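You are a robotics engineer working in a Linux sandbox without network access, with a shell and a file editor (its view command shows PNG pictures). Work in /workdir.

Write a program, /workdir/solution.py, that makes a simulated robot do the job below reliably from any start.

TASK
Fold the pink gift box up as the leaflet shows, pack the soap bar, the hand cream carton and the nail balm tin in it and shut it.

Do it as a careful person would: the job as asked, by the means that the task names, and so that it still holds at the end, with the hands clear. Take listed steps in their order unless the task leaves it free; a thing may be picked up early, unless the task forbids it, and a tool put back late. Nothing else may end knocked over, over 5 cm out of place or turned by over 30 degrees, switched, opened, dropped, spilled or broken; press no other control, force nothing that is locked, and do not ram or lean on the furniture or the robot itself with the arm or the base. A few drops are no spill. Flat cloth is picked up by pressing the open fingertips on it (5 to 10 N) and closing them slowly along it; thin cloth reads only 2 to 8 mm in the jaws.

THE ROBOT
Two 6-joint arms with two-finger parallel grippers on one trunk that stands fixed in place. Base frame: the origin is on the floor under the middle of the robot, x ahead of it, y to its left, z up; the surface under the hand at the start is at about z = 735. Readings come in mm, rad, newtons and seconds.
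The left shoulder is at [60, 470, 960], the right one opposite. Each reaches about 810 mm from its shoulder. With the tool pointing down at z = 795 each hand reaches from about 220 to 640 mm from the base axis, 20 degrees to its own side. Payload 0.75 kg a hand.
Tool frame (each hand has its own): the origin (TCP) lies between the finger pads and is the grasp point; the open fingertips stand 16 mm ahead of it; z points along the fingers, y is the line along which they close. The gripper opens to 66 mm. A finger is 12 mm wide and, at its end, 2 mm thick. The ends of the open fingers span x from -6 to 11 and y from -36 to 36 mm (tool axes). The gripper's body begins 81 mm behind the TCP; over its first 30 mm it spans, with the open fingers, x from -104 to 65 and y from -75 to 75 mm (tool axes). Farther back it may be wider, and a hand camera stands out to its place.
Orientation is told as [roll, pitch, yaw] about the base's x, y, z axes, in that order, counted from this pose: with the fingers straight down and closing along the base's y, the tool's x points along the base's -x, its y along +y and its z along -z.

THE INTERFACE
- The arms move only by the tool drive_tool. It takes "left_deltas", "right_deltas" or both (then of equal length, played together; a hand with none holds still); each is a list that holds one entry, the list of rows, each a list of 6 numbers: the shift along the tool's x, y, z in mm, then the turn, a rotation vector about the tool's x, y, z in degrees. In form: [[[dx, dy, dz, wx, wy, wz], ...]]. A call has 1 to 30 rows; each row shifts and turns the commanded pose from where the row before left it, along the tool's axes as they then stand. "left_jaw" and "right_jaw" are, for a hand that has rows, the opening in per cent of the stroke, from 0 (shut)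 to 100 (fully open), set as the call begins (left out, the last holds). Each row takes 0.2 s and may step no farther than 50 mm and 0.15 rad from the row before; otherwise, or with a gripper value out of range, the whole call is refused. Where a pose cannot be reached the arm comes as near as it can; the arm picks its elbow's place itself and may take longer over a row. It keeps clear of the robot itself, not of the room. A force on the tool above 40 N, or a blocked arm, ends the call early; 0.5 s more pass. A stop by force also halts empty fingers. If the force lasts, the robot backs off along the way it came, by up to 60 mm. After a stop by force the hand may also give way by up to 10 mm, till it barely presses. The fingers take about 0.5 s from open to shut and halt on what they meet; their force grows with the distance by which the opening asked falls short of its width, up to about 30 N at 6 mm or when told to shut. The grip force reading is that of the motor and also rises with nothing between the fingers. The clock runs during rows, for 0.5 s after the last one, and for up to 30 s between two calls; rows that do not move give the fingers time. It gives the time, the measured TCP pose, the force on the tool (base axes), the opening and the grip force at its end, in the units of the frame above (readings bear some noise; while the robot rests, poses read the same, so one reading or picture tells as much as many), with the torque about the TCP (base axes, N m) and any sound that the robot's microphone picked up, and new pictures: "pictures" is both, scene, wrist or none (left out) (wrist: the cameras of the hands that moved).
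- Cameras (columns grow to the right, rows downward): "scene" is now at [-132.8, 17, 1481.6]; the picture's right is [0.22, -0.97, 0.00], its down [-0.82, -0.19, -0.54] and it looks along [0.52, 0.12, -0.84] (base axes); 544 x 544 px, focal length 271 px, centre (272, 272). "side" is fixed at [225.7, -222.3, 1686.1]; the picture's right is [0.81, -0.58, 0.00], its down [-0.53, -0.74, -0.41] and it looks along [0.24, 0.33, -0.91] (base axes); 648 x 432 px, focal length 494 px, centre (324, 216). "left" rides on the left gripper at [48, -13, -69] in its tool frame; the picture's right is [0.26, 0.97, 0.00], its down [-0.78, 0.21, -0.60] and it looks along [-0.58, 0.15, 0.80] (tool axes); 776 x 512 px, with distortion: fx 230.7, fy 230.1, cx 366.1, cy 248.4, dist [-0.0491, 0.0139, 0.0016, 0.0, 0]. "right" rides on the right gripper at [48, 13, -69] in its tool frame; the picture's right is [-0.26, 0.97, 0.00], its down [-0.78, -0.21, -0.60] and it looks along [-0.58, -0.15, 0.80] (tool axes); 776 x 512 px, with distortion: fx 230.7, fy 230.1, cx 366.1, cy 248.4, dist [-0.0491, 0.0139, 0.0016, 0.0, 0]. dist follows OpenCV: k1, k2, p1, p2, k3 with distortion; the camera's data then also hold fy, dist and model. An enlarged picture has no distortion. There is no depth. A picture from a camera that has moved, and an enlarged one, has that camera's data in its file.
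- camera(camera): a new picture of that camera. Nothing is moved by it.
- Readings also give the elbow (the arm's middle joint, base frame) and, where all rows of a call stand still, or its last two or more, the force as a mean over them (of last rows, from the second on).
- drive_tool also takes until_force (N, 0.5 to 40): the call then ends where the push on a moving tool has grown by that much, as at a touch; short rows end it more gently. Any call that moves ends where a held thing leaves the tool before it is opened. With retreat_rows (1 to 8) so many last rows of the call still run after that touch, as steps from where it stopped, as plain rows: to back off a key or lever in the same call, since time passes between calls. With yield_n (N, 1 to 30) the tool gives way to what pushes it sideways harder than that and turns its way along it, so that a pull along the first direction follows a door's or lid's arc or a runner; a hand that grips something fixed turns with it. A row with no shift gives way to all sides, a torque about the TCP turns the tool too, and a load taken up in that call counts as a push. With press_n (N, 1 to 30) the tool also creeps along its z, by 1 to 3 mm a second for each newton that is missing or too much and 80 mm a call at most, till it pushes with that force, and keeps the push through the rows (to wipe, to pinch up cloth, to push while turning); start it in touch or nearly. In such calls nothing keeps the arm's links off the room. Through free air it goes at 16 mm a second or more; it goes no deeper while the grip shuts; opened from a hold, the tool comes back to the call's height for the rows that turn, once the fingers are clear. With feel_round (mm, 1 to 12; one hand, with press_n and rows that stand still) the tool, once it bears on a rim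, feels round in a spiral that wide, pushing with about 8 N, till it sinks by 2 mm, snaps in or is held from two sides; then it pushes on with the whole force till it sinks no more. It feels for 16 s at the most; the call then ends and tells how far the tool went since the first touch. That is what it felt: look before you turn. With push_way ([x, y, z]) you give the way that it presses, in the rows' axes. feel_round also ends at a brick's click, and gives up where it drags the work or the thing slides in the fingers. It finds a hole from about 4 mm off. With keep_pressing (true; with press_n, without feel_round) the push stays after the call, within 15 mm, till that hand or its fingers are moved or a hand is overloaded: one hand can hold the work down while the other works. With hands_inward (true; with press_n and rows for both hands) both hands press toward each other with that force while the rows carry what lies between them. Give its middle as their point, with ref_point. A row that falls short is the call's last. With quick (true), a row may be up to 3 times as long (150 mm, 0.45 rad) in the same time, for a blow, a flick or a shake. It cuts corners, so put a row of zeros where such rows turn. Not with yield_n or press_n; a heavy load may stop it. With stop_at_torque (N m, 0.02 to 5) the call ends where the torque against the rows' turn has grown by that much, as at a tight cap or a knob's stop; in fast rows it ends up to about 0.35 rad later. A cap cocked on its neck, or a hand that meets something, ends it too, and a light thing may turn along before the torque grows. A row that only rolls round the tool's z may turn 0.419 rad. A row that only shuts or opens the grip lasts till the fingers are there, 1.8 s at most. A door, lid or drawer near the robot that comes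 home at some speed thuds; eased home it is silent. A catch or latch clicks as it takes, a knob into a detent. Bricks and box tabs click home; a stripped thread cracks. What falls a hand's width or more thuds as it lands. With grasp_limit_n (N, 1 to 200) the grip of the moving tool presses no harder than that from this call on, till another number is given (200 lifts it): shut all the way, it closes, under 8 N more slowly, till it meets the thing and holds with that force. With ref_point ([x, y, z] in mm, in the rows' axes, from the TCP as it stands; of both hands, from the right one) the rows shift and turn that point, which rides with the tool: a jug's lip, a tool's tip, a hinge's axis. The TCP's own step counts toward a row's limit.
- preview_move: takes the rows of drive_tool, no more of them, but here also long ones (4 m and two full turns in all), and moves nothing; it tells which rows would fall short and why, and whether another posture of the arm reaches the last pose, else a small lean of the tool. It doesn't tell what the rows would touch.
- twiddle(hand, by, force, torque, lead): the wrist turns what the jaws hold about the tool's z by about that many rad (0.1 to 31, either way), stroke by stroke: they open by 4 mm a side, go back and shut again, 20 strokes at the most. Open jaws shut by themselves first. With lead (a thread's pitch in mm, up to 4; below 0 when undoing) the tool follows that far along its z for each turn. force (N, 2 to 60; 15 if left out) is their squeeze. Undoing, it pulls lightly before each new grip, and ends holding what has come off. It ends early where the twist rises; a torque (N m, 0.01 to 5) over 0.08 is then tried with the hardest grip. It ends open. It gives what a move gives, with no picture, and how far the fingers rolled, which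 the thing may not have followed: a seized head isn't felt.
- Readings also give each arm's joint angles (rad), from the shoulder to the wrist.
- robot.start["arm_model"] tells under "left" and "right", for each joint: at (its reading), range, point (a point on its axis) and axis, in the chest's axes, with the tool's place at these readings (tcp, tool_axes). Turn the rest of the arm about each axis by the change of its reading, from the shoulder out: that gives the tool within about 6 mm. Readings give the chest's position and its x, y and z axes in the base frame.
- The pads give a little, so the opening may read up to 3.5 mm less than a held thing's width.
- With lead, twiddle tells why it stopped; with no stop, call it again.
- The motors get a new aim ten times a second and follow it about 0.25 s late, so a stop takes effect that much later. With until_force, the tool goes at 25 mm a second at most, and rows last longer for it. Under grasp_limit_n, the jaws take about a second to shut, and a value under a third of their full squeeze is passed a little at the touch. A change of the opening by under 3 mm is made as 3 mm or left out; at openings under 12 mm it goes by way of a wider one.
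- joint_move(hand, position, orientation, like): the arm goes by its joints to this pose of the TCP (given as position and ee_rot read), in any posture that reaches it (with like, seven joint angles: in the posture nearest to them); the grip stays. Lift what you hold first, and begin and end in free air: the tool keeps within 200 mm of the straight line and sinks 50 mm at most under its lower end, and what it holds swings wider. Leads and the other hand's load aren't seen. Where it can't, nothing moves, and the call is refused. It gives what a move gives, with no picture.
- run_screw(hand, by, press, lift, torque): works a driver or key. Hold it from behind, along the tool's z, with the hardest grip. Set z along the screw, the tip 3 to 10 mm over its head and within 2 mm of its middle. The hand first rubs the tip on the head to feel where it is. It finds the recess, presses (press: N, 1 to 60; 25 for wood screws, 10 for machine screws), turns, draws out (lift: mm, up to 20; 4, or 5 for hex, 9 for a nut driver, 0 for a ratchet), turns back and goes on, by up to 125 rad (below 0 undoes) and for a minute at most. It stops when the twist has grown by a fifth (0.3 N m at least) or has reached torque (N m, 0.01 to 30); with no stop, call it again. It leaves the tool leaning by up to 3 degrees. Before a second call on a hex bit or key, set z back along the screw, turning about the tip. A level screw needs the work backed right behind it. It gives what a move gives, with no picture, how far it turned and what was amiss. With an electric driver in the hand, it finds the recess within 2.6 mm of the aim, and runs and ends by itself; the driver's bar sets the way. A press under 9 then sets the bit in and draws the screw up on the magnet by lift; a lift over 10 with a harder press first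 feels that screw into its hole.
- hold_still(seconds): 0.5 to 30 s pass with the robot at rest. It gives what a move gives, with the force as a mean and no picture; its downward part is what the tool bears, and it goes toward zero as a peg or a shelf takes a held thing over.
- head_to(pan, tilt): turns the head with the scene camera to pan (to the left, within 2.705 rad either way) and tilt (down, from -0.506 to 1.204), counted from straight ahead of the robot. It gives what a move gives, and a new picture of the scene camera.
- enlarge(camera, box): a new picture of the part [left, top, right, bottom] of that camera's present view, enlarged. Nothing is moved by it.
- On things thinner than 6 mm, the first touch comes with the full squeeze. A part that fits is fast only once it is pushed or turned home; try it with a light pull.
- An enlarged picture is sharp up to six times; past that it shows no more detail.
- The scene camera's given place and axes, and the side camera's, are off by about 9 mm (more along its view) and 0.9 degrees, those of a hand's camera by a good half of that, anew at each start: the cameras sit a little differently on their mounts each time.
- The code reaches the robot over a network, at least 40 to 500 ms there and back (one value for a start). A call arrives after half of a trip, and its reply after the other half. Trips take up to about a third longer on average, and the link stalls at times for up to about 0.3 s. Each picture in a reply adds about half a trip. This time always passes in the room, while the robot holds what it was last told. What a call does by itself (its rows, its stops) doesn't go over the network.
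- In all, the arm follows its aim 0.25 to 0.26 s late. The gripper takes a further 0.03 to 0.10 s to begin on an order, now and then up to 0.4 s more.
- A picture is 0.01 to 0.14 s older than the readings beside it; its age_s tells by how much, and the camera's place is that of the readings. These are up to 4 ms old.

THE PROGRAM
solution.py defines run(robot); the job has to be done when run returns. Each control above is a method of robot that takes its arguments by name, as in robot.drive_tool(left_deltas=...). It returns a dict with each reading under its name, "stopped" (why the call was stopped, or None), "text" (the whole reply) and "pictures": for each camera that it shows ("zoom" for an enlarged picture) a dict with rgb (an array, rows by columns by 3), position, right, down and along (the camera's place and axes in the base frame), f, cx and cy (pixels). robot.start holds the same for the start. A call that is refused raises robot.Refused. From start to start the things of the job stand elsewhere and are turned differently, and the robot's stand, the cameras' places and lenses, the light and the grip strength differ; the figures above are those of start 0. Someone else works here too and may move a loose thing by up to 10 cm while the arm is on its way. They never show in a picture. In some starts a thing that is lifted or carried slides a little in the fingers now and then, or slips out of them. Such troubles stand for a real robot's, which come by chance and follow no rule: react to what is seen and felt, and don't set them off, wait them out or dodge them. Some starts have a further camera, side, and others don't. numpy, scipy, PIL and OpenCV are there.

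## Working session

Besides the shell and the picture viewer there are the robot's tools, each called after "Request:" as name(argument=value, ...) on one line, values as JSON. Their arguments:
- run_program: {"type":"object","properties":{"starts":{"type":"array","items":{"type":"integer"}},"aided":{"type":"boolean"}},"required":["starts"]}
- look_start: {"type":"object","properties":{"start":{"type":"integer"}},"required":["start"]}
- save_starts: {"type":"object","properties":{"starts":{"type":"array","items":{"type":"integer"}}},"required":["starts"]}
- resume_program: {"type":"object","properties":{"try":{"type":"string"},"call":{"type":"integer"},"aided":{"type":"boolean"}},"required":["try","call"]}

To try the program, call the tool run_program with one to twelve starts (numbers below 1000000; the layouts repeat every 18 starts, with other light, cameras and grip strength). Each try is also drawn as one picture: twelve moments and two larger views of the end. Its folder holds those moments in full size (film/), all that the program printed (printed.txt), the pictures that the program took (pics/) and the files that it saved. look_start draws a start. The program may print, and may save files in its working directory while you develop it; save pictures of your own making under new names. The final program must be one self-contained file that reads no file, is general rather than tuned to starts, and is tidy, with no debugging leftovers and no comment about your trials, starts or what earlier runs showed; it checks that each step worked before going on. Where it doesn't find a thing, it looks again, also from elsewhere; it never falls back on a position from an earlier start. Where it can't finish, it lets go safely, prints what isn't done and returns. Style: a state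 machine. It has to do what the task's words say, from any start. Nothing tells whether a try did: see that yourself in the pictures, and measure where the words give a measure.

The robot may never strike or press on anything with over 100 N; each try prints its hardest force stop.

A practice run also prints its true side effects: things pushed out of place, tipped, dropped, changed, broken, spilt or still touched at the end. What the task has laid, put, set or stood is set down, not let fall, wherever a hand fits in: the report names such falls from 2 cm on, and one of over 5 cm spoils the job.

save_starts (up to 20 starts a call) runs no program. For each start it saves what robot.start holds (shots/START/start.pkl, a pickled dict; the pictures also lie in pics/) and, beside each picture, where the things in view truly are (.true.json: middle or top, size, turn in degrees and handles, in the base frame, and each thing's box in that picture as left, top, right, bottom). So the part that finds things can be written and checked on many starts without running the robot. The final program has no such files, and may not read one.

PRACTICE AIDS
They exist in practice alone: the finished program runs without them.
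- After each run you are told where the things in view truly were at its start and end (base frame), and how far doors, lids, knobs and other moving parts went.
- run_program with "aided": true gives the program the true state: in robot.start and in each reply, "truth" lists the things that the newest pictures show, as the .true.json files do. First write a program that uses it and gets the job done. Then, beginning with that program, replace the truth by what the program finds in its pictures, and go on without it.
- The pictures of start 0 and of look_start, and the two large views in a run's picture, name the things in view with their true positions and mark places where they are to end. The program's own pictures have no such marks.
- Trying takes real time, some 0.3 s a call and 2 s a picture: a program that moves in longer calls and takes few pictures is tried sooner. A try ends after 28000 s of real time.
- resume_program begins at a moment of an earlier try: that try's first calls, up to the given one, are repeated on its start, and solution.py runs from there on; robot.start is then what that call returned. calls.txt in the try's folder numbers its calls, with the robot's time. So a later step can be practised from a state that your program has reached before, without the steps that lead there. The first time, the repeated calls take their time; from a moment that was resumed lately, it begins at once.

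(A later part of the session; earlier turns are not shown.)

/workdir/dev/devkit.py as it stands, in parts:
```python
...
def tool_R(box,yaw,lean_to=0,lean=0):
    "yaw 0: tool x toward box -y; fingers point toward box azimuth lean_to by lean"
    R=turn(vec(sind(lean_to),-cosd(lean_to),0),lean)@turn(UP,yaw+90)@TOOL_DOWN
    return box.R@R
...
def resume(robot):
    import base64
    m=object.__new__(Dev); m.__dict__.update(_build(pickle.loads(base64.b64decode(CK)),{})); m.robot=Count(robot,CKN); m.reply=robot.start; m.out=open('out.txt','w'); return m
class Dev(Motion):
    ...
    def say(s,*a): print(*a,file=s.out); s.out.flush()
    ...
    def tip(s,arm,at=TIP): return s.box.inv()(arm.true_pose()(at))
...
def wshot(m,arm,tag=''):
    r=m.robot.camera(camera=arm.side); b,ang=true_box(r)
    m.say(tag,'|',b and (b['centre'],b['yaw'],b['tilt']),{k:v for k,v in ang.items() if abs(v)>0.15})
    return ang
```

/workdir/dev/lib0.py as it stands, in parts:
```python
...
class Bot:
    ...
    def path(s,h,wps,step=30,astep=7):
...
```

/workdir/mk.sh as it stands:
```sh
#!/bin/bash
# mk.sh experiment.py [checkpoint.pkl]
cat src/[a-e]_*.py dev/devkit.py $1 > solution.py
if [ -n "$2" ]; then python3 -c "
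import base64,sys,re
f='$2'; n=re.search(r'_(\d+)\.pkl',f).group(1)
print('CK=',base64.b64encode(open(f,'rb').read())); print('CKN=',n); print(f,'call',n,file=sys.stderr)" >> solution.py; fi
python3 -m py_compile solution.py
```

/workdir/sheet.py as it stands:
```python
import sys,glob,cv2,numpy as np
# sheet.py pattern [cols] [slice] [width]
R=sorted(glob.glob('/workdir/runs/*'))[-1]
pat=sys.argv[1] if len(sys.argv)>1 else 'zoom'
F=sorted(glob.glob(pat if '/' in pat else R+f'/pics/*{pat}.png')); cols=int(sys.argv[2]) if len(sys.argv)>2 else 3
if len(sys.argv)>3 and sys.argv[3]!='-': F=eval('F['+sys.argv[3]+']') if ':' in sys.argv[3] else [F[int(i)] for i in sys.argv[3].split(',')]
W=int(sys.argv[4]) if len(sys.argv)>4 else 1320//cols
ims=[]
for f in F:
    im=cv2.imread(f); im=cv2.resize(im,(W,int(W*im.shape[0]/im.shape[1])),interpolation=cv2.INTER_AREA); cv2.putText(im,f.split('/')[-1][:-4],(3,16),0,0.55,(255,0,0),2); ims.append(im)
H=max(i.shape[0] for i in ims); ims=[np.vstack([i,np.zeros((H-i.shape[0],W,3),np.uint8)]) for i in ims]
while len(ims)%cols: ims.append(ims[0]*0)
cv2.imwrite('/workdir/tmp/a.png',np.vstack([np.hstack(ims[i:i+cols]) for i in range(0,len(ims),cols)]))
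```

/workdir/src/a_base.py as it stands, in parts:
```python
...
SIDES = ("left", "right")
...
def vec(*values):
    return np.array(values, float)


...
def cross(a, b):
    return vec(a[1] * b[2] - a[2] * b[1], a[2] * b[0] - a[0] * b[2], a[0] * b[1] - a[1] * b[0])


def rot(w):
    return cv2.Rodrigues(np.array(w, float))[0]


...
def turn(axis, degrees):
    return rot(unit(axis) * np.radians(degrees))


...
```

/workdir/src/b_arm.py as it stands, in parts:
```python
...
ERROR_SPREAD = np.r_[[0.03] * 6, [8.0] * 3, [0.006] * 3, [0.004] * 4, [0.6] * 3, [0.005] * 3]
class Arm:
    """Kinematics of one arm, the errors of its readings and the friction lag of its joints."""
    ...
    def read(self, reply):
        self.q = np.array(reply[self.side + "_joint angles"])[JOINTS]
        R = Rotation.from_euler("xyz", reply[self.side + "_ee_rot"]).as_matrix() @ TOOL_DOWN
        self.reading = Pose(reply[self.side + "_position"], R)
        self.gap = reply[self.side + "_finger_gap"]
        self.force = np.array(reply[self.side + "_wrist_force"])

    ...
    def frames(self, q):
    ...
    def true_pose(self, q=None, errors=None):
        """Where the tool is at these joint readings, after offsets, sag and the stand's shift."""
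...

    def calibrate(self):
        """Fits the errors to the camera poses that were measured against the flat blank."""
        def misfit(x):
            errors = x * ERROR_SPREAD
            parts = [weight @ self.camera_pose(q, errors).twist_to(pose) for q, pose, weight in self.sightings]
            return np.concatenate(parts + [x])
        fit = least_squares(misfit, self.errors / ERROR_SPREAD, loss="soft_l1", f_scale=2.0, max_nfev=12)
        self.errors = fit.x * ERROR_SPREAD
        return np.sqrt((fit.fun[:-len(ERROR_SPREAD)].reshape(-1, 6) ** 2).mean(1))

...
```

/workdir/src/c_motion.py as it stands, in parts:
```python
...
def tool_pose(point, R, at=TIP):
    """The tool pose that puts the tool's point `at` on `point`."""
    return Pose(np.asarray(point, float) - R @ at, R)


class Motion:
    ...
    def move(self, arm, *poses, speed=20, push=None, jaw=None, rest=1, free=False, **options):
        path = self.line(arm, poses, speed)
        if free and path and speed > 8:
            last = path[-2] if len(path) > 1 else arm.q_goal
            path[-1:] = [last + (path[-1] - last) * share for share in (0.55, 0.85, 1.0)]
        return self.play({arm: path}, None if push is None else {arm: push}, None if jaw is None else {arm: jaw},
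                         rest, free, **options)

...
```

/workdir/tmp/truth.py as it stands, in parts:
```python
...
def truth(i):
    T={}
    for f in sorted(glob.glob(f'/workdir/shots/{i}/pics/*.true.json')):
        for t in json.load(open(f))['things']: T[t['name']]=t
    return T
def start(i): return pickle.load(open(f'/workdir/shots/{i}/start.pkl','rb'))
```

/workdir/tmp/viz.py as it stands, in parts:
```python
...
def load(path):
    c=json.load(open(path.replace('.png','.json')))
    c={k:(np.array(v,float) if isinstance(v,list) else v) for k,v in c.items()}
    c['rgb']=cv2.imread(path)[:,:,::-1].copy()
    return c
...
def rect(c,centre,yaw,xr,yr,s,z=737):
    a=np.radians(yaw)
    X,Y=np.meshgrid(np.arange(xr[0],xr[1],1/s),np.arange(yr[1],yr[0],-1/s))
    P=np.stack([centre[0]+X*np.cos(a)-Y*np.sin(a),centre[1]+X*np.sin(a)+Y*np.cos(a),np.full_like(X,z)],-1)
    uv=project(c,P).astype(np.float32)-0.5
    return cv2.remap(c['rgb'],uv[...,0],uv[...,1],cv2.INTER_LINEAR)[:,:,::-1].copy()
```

```bash
cd /workdir && cat $(ls -d runs/* | tail -1)/out.txt; ls $(ls -d runs/* | tail -1)
```

```text
closed [-80.2  -0.8   2.7] [-138.2   -0.3    1.7] [-6.1 -2.2 13.1] 57.2 0.4 0.73
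6 [-80.4  -0.5   2.3] [-137.6    0.     8.9] [-6.  -2.  11.6] 56.8 0.0 0.93
6 | ([344.0, 33.0, 736.0], -71.0, 0) {'left': 9.1}
15 [-79.6  -0.3   2.7] [-134.9    0.2   17.7] [-5.1 -1.8 12.4] 56.4 4.8 1.15
15 | ([344.0, 33.0, 736.0], -71.0, 0) {'left': 18.9}
28 [-80.4  -0.    3. ] [-128.6    0.3   29. ] [-6.7 -2.  12.6] 54.0 5.5 1.5
28 | ([344.0, 33.0, 736.0], -71.0, 0) {'left': 33.0}
40 [-81.7   0.5   3.7] [-119.2    0.6   35.5] [-4.8 -2.4 11.5] 48.4 0.0 1.82
40 | ([345.0, 31.0, 736.0], -71.0, 0) {'left': 16.9}
open [-77.6   1.1   3.3] [-127.1    1.7   45.1] [ 1.5 -0.2  6.6] 64.0 0.2 1.82
open | ([347.0, 27.0, 736.0], -71.0, 0) {'left': 16.9}
unrolled [-78.6   1.2   3. ] [-145.4    1.1    2.9] [3.6 1.5 1.5] 66.0 0.1 0.75
unrolled | ([348.0, 27.0, 736.0], -71.0, 0) {'left': 16.7}
54 [-81.1   1.6   2.6] [-134.7    1.6    2.9] [-6.1 -1.6 14.1] 52.8 0.1 0.77
54 | ([347.0, 30.0, 736.0], -71.0, 0) {'left': 15.6}
50 [-81.3   1.8   2.3] [-130.9    1.7    2.6] [-6.5 -2.9 14.2] 48.8 0.1 0.78
50 | ([347.0, 30.0, 736.0], -71.0, 0) {'left': 15.8}
46 [-80.    2.1   2.6] [-129.6    2.     3.1] [-5.4 -0.3 14. ] 48.8 8.1 0.78
46 | ([348.0, 29.0, 736.0], -71.0, 0) {'left': 15.9}
calls.txt
ck_ph1_41.pkl
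ck_ph2_47.pkl
film
film.png
out.txt
pics
printed.txt
solution.py
```

```bash
cd /workdir && cat tmp/truth.py tmp/viz.py; cat > tmp/lay.py <<'EOF'
import sys; sys.path.insert(0,'tmp')
from truth import *
import numpy as np
P=np.load('tmp/poses.npy')
for i in range(18):
    T=truth(i); x,y,a=P[i][:3]; R=np.array([[np.cos(a),-np.sin(a)],[np.sin(a),np.cos(a)]])
    f=lambda p:((np.array(p[:2])-(x,y))@R).round()
    t=T['gift goods tray']
    print(i,round(x),round(y),round(np.degrees(a)),'tray',f(t['centre']),round(t['yaw']-np.degrees(a))%180,'Ls',f((60,470)),'Rs',f((60,-470)),[n for n in T if 'pink' not in n][4:], [f(T[n]['centre']) for n in T if 'leaf' in n])
EOF
python3 tmp/lay.py
```

```text
import json,glob,pickle,numpy as np
def truth(i):
    T={}
    for f in sorted(glob.glob(f'/workdir/shots/{i}/pics/*.true.json')):
        for t in json.load(open(f))['things']: T[t['name']]=t
    return T
def start(i): return pickle.load(open(f'/workdir/shots/{i}/start.pkl','rb'))
import cv2,json,numpy as np
def load(path):
    c=json.load(open(path.replace('.png','.json')))
    c={k:(np.array(v,float) if isinstance(v,list) else v) for k,v in c.items()}
    c['rgb']=cv2.imread(path)[:,:,::-1].copy()
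    return c
def project(c,P):
    d=np.asarray(P,float)-c['position']
    z=d@c['along']; x=d@c['right']/z; y=d@c['down']/z
    if 'dist' in c:
        k1,k2,p1,p2,k3=c['dist']; r2=x*x+y*y; g=1+k1*r2+k2*r2*r2+k3*r2**3
        x,y=x*g+2*p1*x*y+p2*(r2+2*x*x), y*g+p1*(r2+2*y*y)+2*p2*x*y
    return np.stack([c['cx']+c['f']*x,c['cy']+c.get('fy',c['f'])*y],-1)
def rect(c,centre,yaw,xr,yr,s,z=737):
    a=np.radians(yaw)
    X,Y=np.meshgrid(np.arange(xr[0],xr[1],1/s),np.arange(yr[1],yr[0],-1/s))
    P=np.stack([centre[0]+X*np.cos(a)-Y*np.sin(a),centre[1]+X*np.sin(a)+Y*np.cos(a),np.full_like(X,z)],-1)
    uv=project(c,P).astype(np.float32)-0.5
    return cv2.remap(c['rgb'],uv[...,0],uv[...,1],cv2.INTER_LINEAR)[:,:,::-1].copy()Traceback (most recent call last):
  File "/workdir/tmp/lay.py", line 8, in <module>
    t=T['gift goods tray']
      ~^^^^^^^^^^^^^^^^^^^
KeyError: 'gift goods tray'
```

```bash
cd /workdir && cat > tmp/lay.py <<'EOF'
import sys; sys.path.insert(0,'tmp')
from truth import *
from viz import *
import numpy as np
P=np.load('tmp/poses.npy')
ims=[]
for i in range(18):
    T=truth(i); x,y,a=P[i][:3]; R=np.array([[np.cos(a),-np.sin(a)],[np.sin(a),np.cos(a)]])
    f=lambda p:((np.array(p[:2])-(x,y))@R).round()
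    t=T.get('gift goods tray')
    print(i,round(x),round(y),round(np.degrees(a)),'tray',t and (f(t['centre']),round(t['yaw']-np.degrees(a))%180),'Ls',f((60,470)),'Rs',f((60,-470)))
    if i in (7,12,13,14,15,16):
        c=load(f'shots/{i}/pics/000_side.png')
        im=rect(c,(350,50),-90,(-480,480),(-330,450),0.46,735)
        cv2.putText(im,str(i),(5,20),0,0.7,(255,0,0),2); ims.append(im)
cv2.imwrite('tmp/a.png',np.vstack([np.hstack(ims[:3]),np.hstack(ims[3:])]))
EOF
python3 tmp/lay.py
```

```text
0 323 90 -52 tray None Ls [-462.   25.] Rs [ 283. -550.]
1 359 99 -65 tray None Ls [-463. -116.] Rs [ 390. -510.]
2 312 27 -80 tray None Ls [-481. -167.] Rs [ 444. -337.]
3 337 19 -51 tray None Ls [-525.   65.] Rs [ 209. -522.]
4 326 67 -54 tray None Ls [-483.   18.] Rs [ 281. -529.]
5 344 33 -71 tray (array([325.,  67.]), 37) Ls [-505. -126.] Rs [ 383. -432.]
6 334 70 -55 tray None Ls [-484.    6.] Rs [ 285. -535.]
7 330 217 -31 tray None Ls [-361.   81.] Rs [ 117. -729.]
8 327 227 -55 tray (array([259.,  33.]), 59) Ls [-352.  -81.] Rs [ 422. -616.]
9 354 65 -58 tray (array([370., -88.]), 153) Ls [-500.  -34.] Rs [ 297. -533.]
10 360 -27 -50 tray None Ls [-574.   87.] Rs [ 150. -514.]
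11 337 142 -26 tray None Ls [-392.  174.] Rs [  17. -672.]
12 261 170 -49 tray None Ls [-359.   47.] Rs [ 348. -573.]
13 274 149 -80 tray None Ls [-352. -158.] Rs [ 575. -313.]
14 280 -9 -104 tray None Ls [-413. -327.] Rs [ 500. -104.]
15 360 236 -55 tray (array([374., -53.]), 23) Ls [-364. -112.] Rs [ 407. -650.]
16 316 255 -66 tray None Ls [-300. -148.] Rs [ 561. -526.]
17 335 166 -51 tray None Ls [-409.  -23.] Rs [ 323. -614.]
```

View /workdir/tmp/a.png

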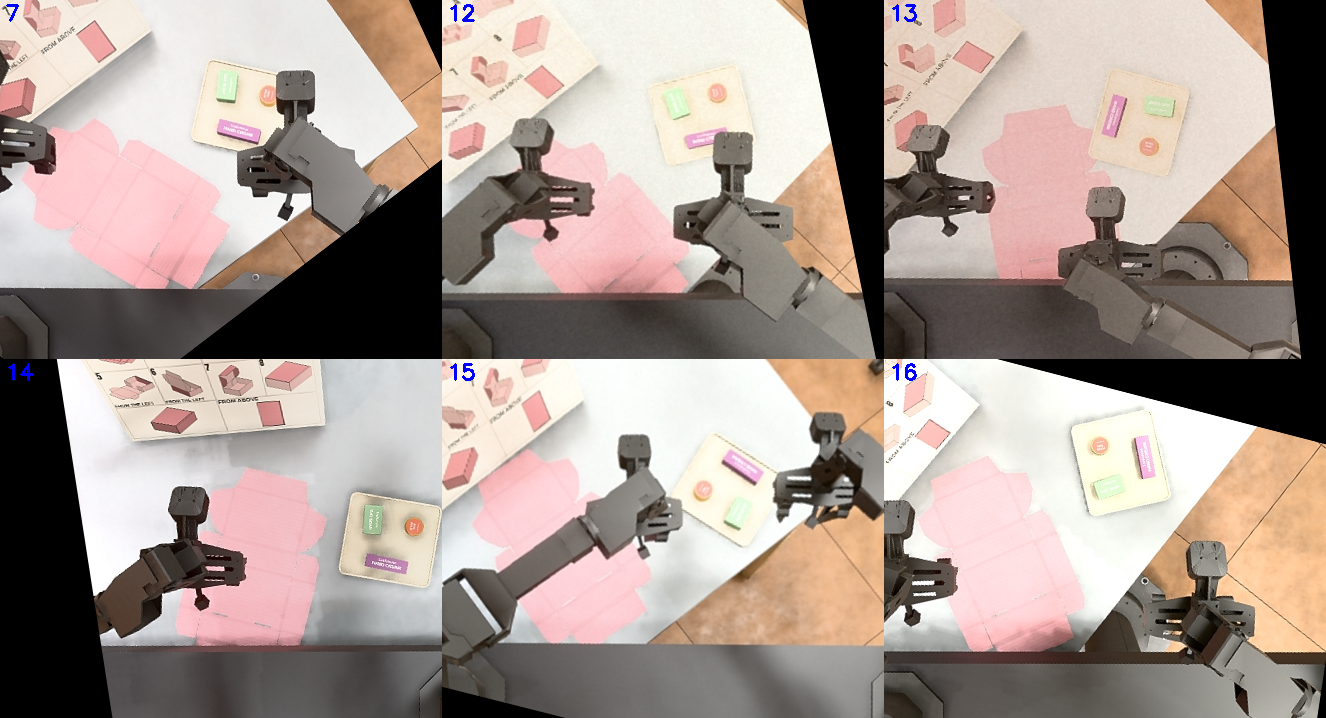

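```bash
cd /workdir && ls runs/011_start5/*.pkl && cat > dev/e12.py <<'EOF'
def run(robot):
    m=resume(robot); box=m.box; L=m.L; R=m.R
    def F(f): return box.R@vec(*f)
    gap=40
    AT=vec(3.5,-gap/2-0.4,16)
    def P(p,lean,pitch): 
        Q=box.R@turn((1,0,0),pitch)@box.R.T@tool_R(box,0,180,lean)
        return tool_pose(box(p),Q,AT+vec(4.8*np.sign(pitch),0,0))
    def log(t): m.say(t,m.tip(R,AT+vec(4.8*np.sign(pitch),0,0)),box.R.T@R.force,R.gap,m.reply['right_gripper_force'],R.q[4].round(2))
    m.move(L,push=(0,0,-12),rest=3); m.say(L.force)
    for lean,pitch in((0,25),(15,25),(30,10),(45,0)):
        m.say('== lean',lean,pitch)
        m.move(R,P((148,0,20),lean,pitch),free=True,push=(0,0,0)); log('a')
        m.move(R,P((146,0,8),lean,pitch),free=True); log('b')
        m.move(R,P((145,0,0),lean,pitch),speed=2); log('c')
        m.move(R,P((141,0,0),lean,pitch),speed=2,push=np.linspace((0,0,0),F((-10,0,-1)),4),rest=2); log('push')
        wshot(m,R,'pushed')
        for z in(3,6,11):
            m.move(R,P((141,0,z),lean,pitch),speed=1.5,push=F((-10,0,0))); log(z); 
            if z>4: wshot(m,R,z)
        m.move(R,P((150,0,12),lean,pitch),speed=4,push=(0,0,0)); wshot(m,R,'off')
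EOF
./mk.sh dev/e12.py runs/011_start5/ck_heldL*.pkl
```

```text
runs/011_start5/ck_heldL_30.pklruns/011_start5/ck_heldL_30.pkl call 30
```

Request:
resume_program(try="011_start5", call=30, aided=true)

```text
start 5: the program ran to its end; ended at 145 s after 49 calls; force stops 0; side effects: gift box is still touched; picture: runs/014_start5/film.png
truly, at the start (base frame, mm): pink gift box middle [344.0, 34.0, 736.0], turned -71.0 degrees; soap bar middle [568.0, -235.0, 749.0], turned 152.0 degrees; pink gift box inside top [345.0, 34.0, 737.0], turned -71.0 degrees; hand cream carton middle [470.0, -223.0, 749.0], turned -126.0 degrees; nail balm tin middle [517.0, -309.0, 748.0], turned 146.0 degrees; gift goods tray middle [513.0, -252.0, 739.0], turned 146.0 degrees; pink gift box back wall middle [425.0, 62.0, 736.0], turned to -0.0 degrees (shut 90.0, open 0.0); pink gift box front wall middle [263.0, 6.0, 736.0], turned to -0.0 degrees (shut 90.0, open 0.0); pink gift box left side middle [307.0, 140.0, 736.0], turned to -0.0 degrees (shut 90.0, open 0.0); pink gift box wall top middle [236.0, -4.0, 736.0], turned to -0.0 degrees (shut 90.0, open 0.0); pink gift box left back ear middle [387.0, 167.0, 736.0], turned to 0.0 degrees (shut 90.0, open 0.0); pink gift box right side middle [380.0, -72.0, 736.0], turned to -0.0 degrees (shut 90.0, open 0.0); pink gift box left front ear middle [225.0, 111.0, 736.0], turned to -0.0 degrees (shut 90.0, open 0.0); pink gift box right back ear middle [460.0, -44.0, 736.0], turned to 0.0 degrees (shut 90.0, open 0.0); pink gift box inner wall middle [209.0, -13.0, 736.0], turned to -0.0 degrees (shut 90.0, open 0.0); pink gift box right front ear middle [298.0, -100.0, 736.0], turned to -0.0 degrees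 (shut 90.0, open 0.0)
truly, at the end (base frame, mm): pink gift box middle [347.0, 32.0, 736.0], turned -70.0 degrees; soap bar middle [568.0, -235.0, 749.0], turned 152.0 degrees; pink gift box inside top [348.0, 32.0, 737.0], turned -70.0 degrees; hand cream carton middle [470.0, -223.0, 749.0], turned -126.0 degrees; nail balm tin middle [517.0, -309.0, 748.0], turned 146.0 degrees; pink gift box right side middle [385.0, -73.0, 736.0], turned to 0.0 degrees (shut 90.0, open 0.0); pink gift box left side middle [308.0, 137.0, 736.0], turned to 0.0 degrees (shut 90.0, open 0.0); pink gift box right front ear middle [304.0, -103.0, 736.0], turned to -0.0 degrees (shut 90.0, open 0.0); pink gift box front wall middle [266.0, 2.0, 736.0], turned to 0.0 degrees (shut 90.0, open 0.0); pink gift box right back ear middle [465.0, -44.0, 736.0], turned to 0.0 degrees (shut 90.0, open 0.0); pink gift box left front ear middle [227.0, 107.0, 736.0], turned to 0.0 degrees (shut 90.0, open 0.0); pink gift box back wall middle [427.0, 61.0, 736.0], turned to 0.0 degrees (shut 90.0, open 0.0); pink gift box left back ear middle [388.0, 166.0, 736.0], turned to 0.0 degrees (shut 90.0, open 0.0); pink gift box wall top middle [240.0, -8.0, 736.0], turned to -0.0 degrees (shut 90.0, open 0.0); pink gift box inner wall middle [213.0, -17.0, 736.0], turned to -0.0 degrees (shut 90.0, open 0.0); pink gift box lid middle [504.0, 90.0, 736.0], turned to -0.0 degrees (shut 90.0, open 0.0)
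truly, parts that move: pink gift box back wall turns from 90 (shut) to 0 (open) degrees: -0 at the start, -0 to -0 on the way, 0 at the end; pink gift box front wall turns from 90 (shut) to 0 (open) degrees: -0 at the start, -0 to -0 on the way, 0 at the end; pink gift box left side turns from 90 (shut) to 0 (open) degrees: -0 at the start, -0 to -0 on the way, 0 at the end; pink gift box wall top turns from 90 (shut) to 0 (open) degrees: -0 at the start, -0 to -0 on the way, -0 at the end; pink gift box left back ear turns from 90 (shut) to 0 (open) degrees: 0 at the start, 0 to 0 on the way, 0 at the end; pink gift box right side turns from 90 (shut) to 0 (open) degrees: -0 at the start, -0 to 14.1 on the way, 0 at the end; pink gift box left front ear turns from 90 (shut) to 0 (open) degrees: -0 at the start, -0 to -0 on the way, 0 at the end; pink gift box right back ear turns from 90 (shut) to 0 (open) degrees: 0 at the start, 0 to 0 on the way, 0 at the end
```

```bash
cd /workdir && cat $(ls -d runs/* | tail -1)/out.txt
```

```text
[ 0.   1.9 14.7]
== lean 0 25
a [149.6   1.4  20.9] [ 2.3 -1.7  1. ] 40.0 0.1 0.46
b [147.5   2.    8.1] [ 1.3 -1.4  1.5] 40.0 0.0 0.44
c [145.1   0.9   2. ] [ 2.5 -1.8  2.9] 39.6 0.0 0.43
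push [128.6   0.7   4.7] [ 0.9 -1.8  1.5] 40.0 0.1 0.43
pushed | ([346.0, 31.0, 736.0], -70.0, 0) {}
3 [127.4   0.9  10.2] [-1.   2.1 -2.7] 40.0 0.0 0.43
6 [127.1   1.4  12.5] [-1.7  2.8 -2.3] 40.0 0.0 0.43
6 | ([346.0, 31.0, 736.0], -70.0, 0) {}
11 [126.7   1.6  17.8] [-2.3  2.  -2.5] 40.0 0.1 0.44
11 | ([346.0, 31.0, 736.0], -70.0, 0) {}
off | ([346.0, 31.0, 736.0], -70.0, 0) {}
== lean 15 25
a [146.8  -0.2  22.2] [-2.3  2.4 -1.1] 40.0 0.0 0.16
b [147.    1.6   8.4] [ 1.1 -2.6  0.9] 40.0 0.1 0.12
c [147.1   0.5   0.2] [ 2.  -3.   2.5] 40.0 0.4 0.1
push [143.7   1.6  -0.3] [ 5.4 -3.   1.3] 40.8 1.8 0.11
pushed | ([346.0, 31.0, 736.0], -70.0, 0) {}
3 [142.5   2.9   4.6] [ 4.3  1.4 -2.3] 41.2 2.3 0.11
6 [141.9   3.1   6.8] [ 3.2  1.4 -3.3] 41.2 2.3 0.11
6 | ([347.0, 32.0, 736.0], -70.0, 0) {'right': 7.3}
11 [129.1  -1.2  16.5] [-0.9  1.3 -3. ] 40.0 0.0 0.12
11 | ([347.0, 32.0, 736.0], -70.0, 0) {}
off | ([347.0, 32.0, 736.0], -70.0, 0) {}
== lean 30 10
a [146.9   0.3  20.7] [ 1.7 -3.1  1.2] 40.0 0.0 0.54
b [146.4  -1.    7.4] [ 1.  -1.4  2.3] 40.0 0.2 0.52
c [145.4   0.3   0. ] [ 1.5 -2.4  2.1] 40.0 0.1 0.51
push [141.9   3.3   1.6] [ 4.4 -2.4  1.4] 40.8 1.5 0.5
pushed | ([347.0, 32.0, 736.0], -70.0, 0) {}
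3 [129.4  -2.    8.4] [-1.7  3.  -2.5] 40.0 0.1 0.51
6 [129.6  -2.   10.4] [-0.5  2.2 -2.1] 40.0 0.1 0.51
6 | ([347.0, 32.0, 736.0], -70.0, 0) {}
11 [129.5  -2.   15.5] [-1.5  2.4 -2.2] 40.0 0.2 0.52
11 | ([347.0, 32.0, 736.0], -70.0, 0) {}
off | ([347.0, 32.0, 736.0], -70.0, 0) {}
== lean 45 0
a [146.2   0.4  20.3] [ 0.4 -3.6  1.7] 40.0 0.0 0.85
b [147.1   0.2   7.5] [ 0.4 -1.6  1.4] 40.0 0.1 0.83
c [144.9   0.3   1. ] [ 1.1 -2.9  2. ] 40.0 0.0 0.83
push [141.7   1.8   1.4] [ 6.8 -3.1  1.7] 40.8 2.2 0.82
pushed | ([347.0, 32.0, 736.0], -70.0, 0) {}
3 [141.1   2.    5.4] [ 4.9  2.  -3.2] 40.8 1.9 0.82
6 [141.    1.8   8.3] [ 2.5  1.1 -2.4] 40.8 1.8 0.83
6 | ([347.0, 32.0, 736.0], -70.0, 0) {'right': 8.0}
11 [139.8   1.3  13.6] [ 2.2  3.3 -2.9] 40.8 1.5 0.83
11 | ([347.0, 32.0, 736.0], -70.0, 0) {'right': 14.1}
off | ([347.0, 32.0, 736.0], -70.0, 0) {}
```

```bash
cd /workdir && python3 -c "
import sys; sys.path.insert(0,'tmp')
from truth import *
np.set_printoptions(suppress=True,precision=4,linewidth=200)
for i in (5,):
  s=start(i)
  for side in('left','right'):
    m=s['arm_model'][side]
    for k,v in m.items(): print(k,np.array(v).tolist())
"; cat runs/014_start5/film.png >/dev/null; ls runs/014_start5/film | head -30
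```

```text
at [0.96569, 0.55222, 0.0, 0.99327, -0.0007, 1.61164, 0.96168]
range [[-3.05433, 3.05433], [-1.81514, 1.22173], [0.0, 0.0], [0.03491, 3.10669], [-3.05433, 3.05433], [-1.8326, 2.19911], [-3.05433, 3.05433]]
point [[60.0, 470.0, -48.0], [60.0, 470.0, 0.0], [60.0, 470.0, 0.0], [178.4, 298.9, 224.2], [292.1, 134.4, 229.2], [349.0, 52.2, 231.7], [348.1, 53.6, 127.0]]
axis [[0.0, 0.0, -1.0], [0.8224, 0.5689, 0.0], [0.0, 0.0, 0.0], [0.8224, 0.5689, 0.0], [-0.5687, 0.8221, -0.0253], [0.8224, 0.5689, 0.0007], [0.0083, -0.0132, 0.9999]]
slides [False, False, False, False, False, False, False]
tcp [347.4, 54.9, 32.0]
tool_axes [[-1.0, 0.0031, 0.0076], [0.0032, 0.9999, 0.0132], [-0.0075, 0.0132, -0.9999]]
at [0.39113, 0.25377, 0.0, 1.47166, 0.00087, 1.4303, 0.38781]
range [[-3.05433, 3.05433], [-1.81514, 1.22173], [0.0, 0.0], [0.03491, 3.10669], [-3.05433, 3.05433], [-1.8326, 2.19911], [-3.05433, 3.05433]]
point [[60.0, -470.0, -48.1], [60.0, -470.0, 0.0], [60.0, -470.0, 0.0], [182.9, -419.3, 275.4], [365.6, -344.0, 244.6], [457.0, -306.3, 229.2], [455.6, -306.8, 124.5]]
axis [[0.0, 0.0, 1.0], [-0.3812, 0.9245, 0.0], [0.0, 0.0, 0.0], [-0.3812, 0.9245, 0.0], [0.9134, 0.3767, -0.1541], [-0.3811, 0.9245, 0.0008], [-0.0134, -0.0047, -0.9999]]
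slides [False, False, False, False, False, False, False]
tcp [454.4, -307.2, 29.5]
tool_axes [[-0.9999, -0.0023, 0.0126], [-0.0023, 1.0, -0.0046], [-0.0126, -0.0047, -0.9999]]
00_59s.png
01_64s.png
02_76s.png
03_83s.png
04_89s.png
05_95s.png
06_105s.png
07_112s.png
08_118s.png
09_125s.png
10_141s.png
11_145s.png
```

```bash
cd /workdir && python3 sheet.py '/workdir/runs/013_start5/film/*' 3 0,5,11,12,13 2>&1 | tail -1; ls runs/013_start5/film
```

```text
IndexError: list index out of range
00_59s.png
01_64s.png
02_64s.png
03_71s.png
04_76s.png
05_76s.png
06_81s.png
07_81s.png
08_87s.png
09_93s.png
10_93s.png
11_98s.png
```

```bash
cd /workdir && python3 - <<'EOF'
import re
s=open('src/b_arm.py').read()
s=s.replace('''    def calibrate(self):''','''    def postures(self, p, R):
        """Closed form for many true poses: readings for both bends of the wrist, and the wrist's distance."""
        upper, fore = self.pivots[2] - self.pivots[1], self.pivots[4] - self.pivots[2]
        a, b = np.linalg.norm(upper), np.linalg.norm(fore)
        bearing0, upper0, fore0 = np.arctan2(upper[1], upper[0]), np.arcsin(upper[2] / a), np.arcsin(fore[2] / b)
        stand = rot(self.errors[9:12])
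        R = stand.T @ R
        d = (p - self.pivots[1] - self.errors[6:9]) @ stand - np.linalg.norm(self.tool.p - self.pivots[4]) * R[..., 2]
        span = np.linalg.norm(d, axis=-1)
        bearing, rise = np.arctan2(d[..., 1], d[..., 0]), np.arcsin(d[..., 2] / span)
        upper = rise + np.arccos(np.clip((a * a + span ** 2 - b * b) / (2 * a * span), -1, 1))
        fore = rise - np.arccos(np.clip((b * b + span ** 2 - a * a) / (2 * b * span), -1, 1))

        def forearm(bearing, rise):
            ahead = np.stack([np.cos(bearing) * np.cos(rise), np.sin(bearing) * np.cos(rise), np.sin(rise)], -1)
            left = np.stack([-np.sin(bearing), np.cos(bearing), 0 * bearing], -1)
            return np.stack([ahead, left, np.cross(ahead, left)], -2)
        straight = forearm(bearing0, fore0) @ self.frames(np.r_[self.zero[:3], 0, 0, 0])[0].R
        M = forearm(bearing, fore) @ R @ straight.T
        q = np.stack([self.zero[0] - self.sign * (bearing - bearing0), self.zero[1] - (upper - upper0),
                      self.zero[2] - (fore - upper) + (fore0 - upper0),
                      -self.sign * np.arctan2(M[..., 1, 0], -M[..., 2, 0]), np.arccos(np.clip(M[..., 0, 0], -1, 1)),
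                      -self.sign * np.arctan2(M[..., 0, 1], M[..., 0, 2])], -1)
        q = np.stack([q, q * vec(1, 1, 1, 1, -1, 1) + vec(0, 0, 0, np.pi, 0, np.pi)]) - self.errors[:6]
        return (q + np.pi) % (2 * np.pi) - np.pi, span

    def calibrate(self):''')
open('src/b_arm.py','w').write(s)
EOF
cat > tmp/t1.py <<'EOF'
import sys; sys.path.insert(0,'tmp')
from truth import *
exec(open('src/a_base.py').read()+open('src/b_arm.py').read())
np.set_printoptions(suppress=True,precision=3,linewidth=200)
s=start(5)
for side in SIDES:
    a=Arm(side,s); a.errors[:12]=np.random.randn(12)*ERROR_SPREAD[:12]
    for k in range(3):
        q=vec(0.8,0.5,1.3,0,0.8,0)+np.random.randn(6)*vec(.3,.2,.2,1,.5,1)
        P=a.true_pose(q); Q,sp=a.postures(P.p[None],P.R[None]); print(Q[:,0]-q,sp)
EOF
python3 tmp/t1.py
```

```text
[[ 0.    -0.     0.001 -0.    -0.     0.001]
 [ 0.    -0.     0.001  3.141 -1.536 -3.141]] [559.325]
[[ 0.     0.    -0.    -0.    -0.     0.   ]
 [ 0.     0.    -0.     3.141 -1.142  3.142]] [545.173]
[[ 0.    -0.     0.001 -0.    -0.     0.   ]
 [ 0.    -0.     0.001 -3.142 -1.625  3.142]] [518.023]
[[-0.    -0.     0.     0.    -0.    -0.   ]
 [-0.    -0.     0.     3.142 -1.665 -3.142]] [359.283]
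[[-0.    -0.     0.001  0.    -0.     0.   ]
 [-0.    -0.     0.001  3.142 -2.296  3.142]] [547.686]
[[-0.    -0.     0.001  0.    -0.    -0.   ]
 [-0.    -0.     0.001  3.142 -1.287  3.142]] [533.591]
```

```bash
cd /workdir && python3 sheet.py '/workdir/runs/013_start5/film/*' 2 5,11 && python3 -c "
import cv2; print(cv2.imread('/workdir/runs/013_start5/film/11_98s.png').shape, cv2.imread('/workdir/runs/013_start5/film.png').shape)"
```

```text
(400, 640, 3) (1000, 1280, 3)
```

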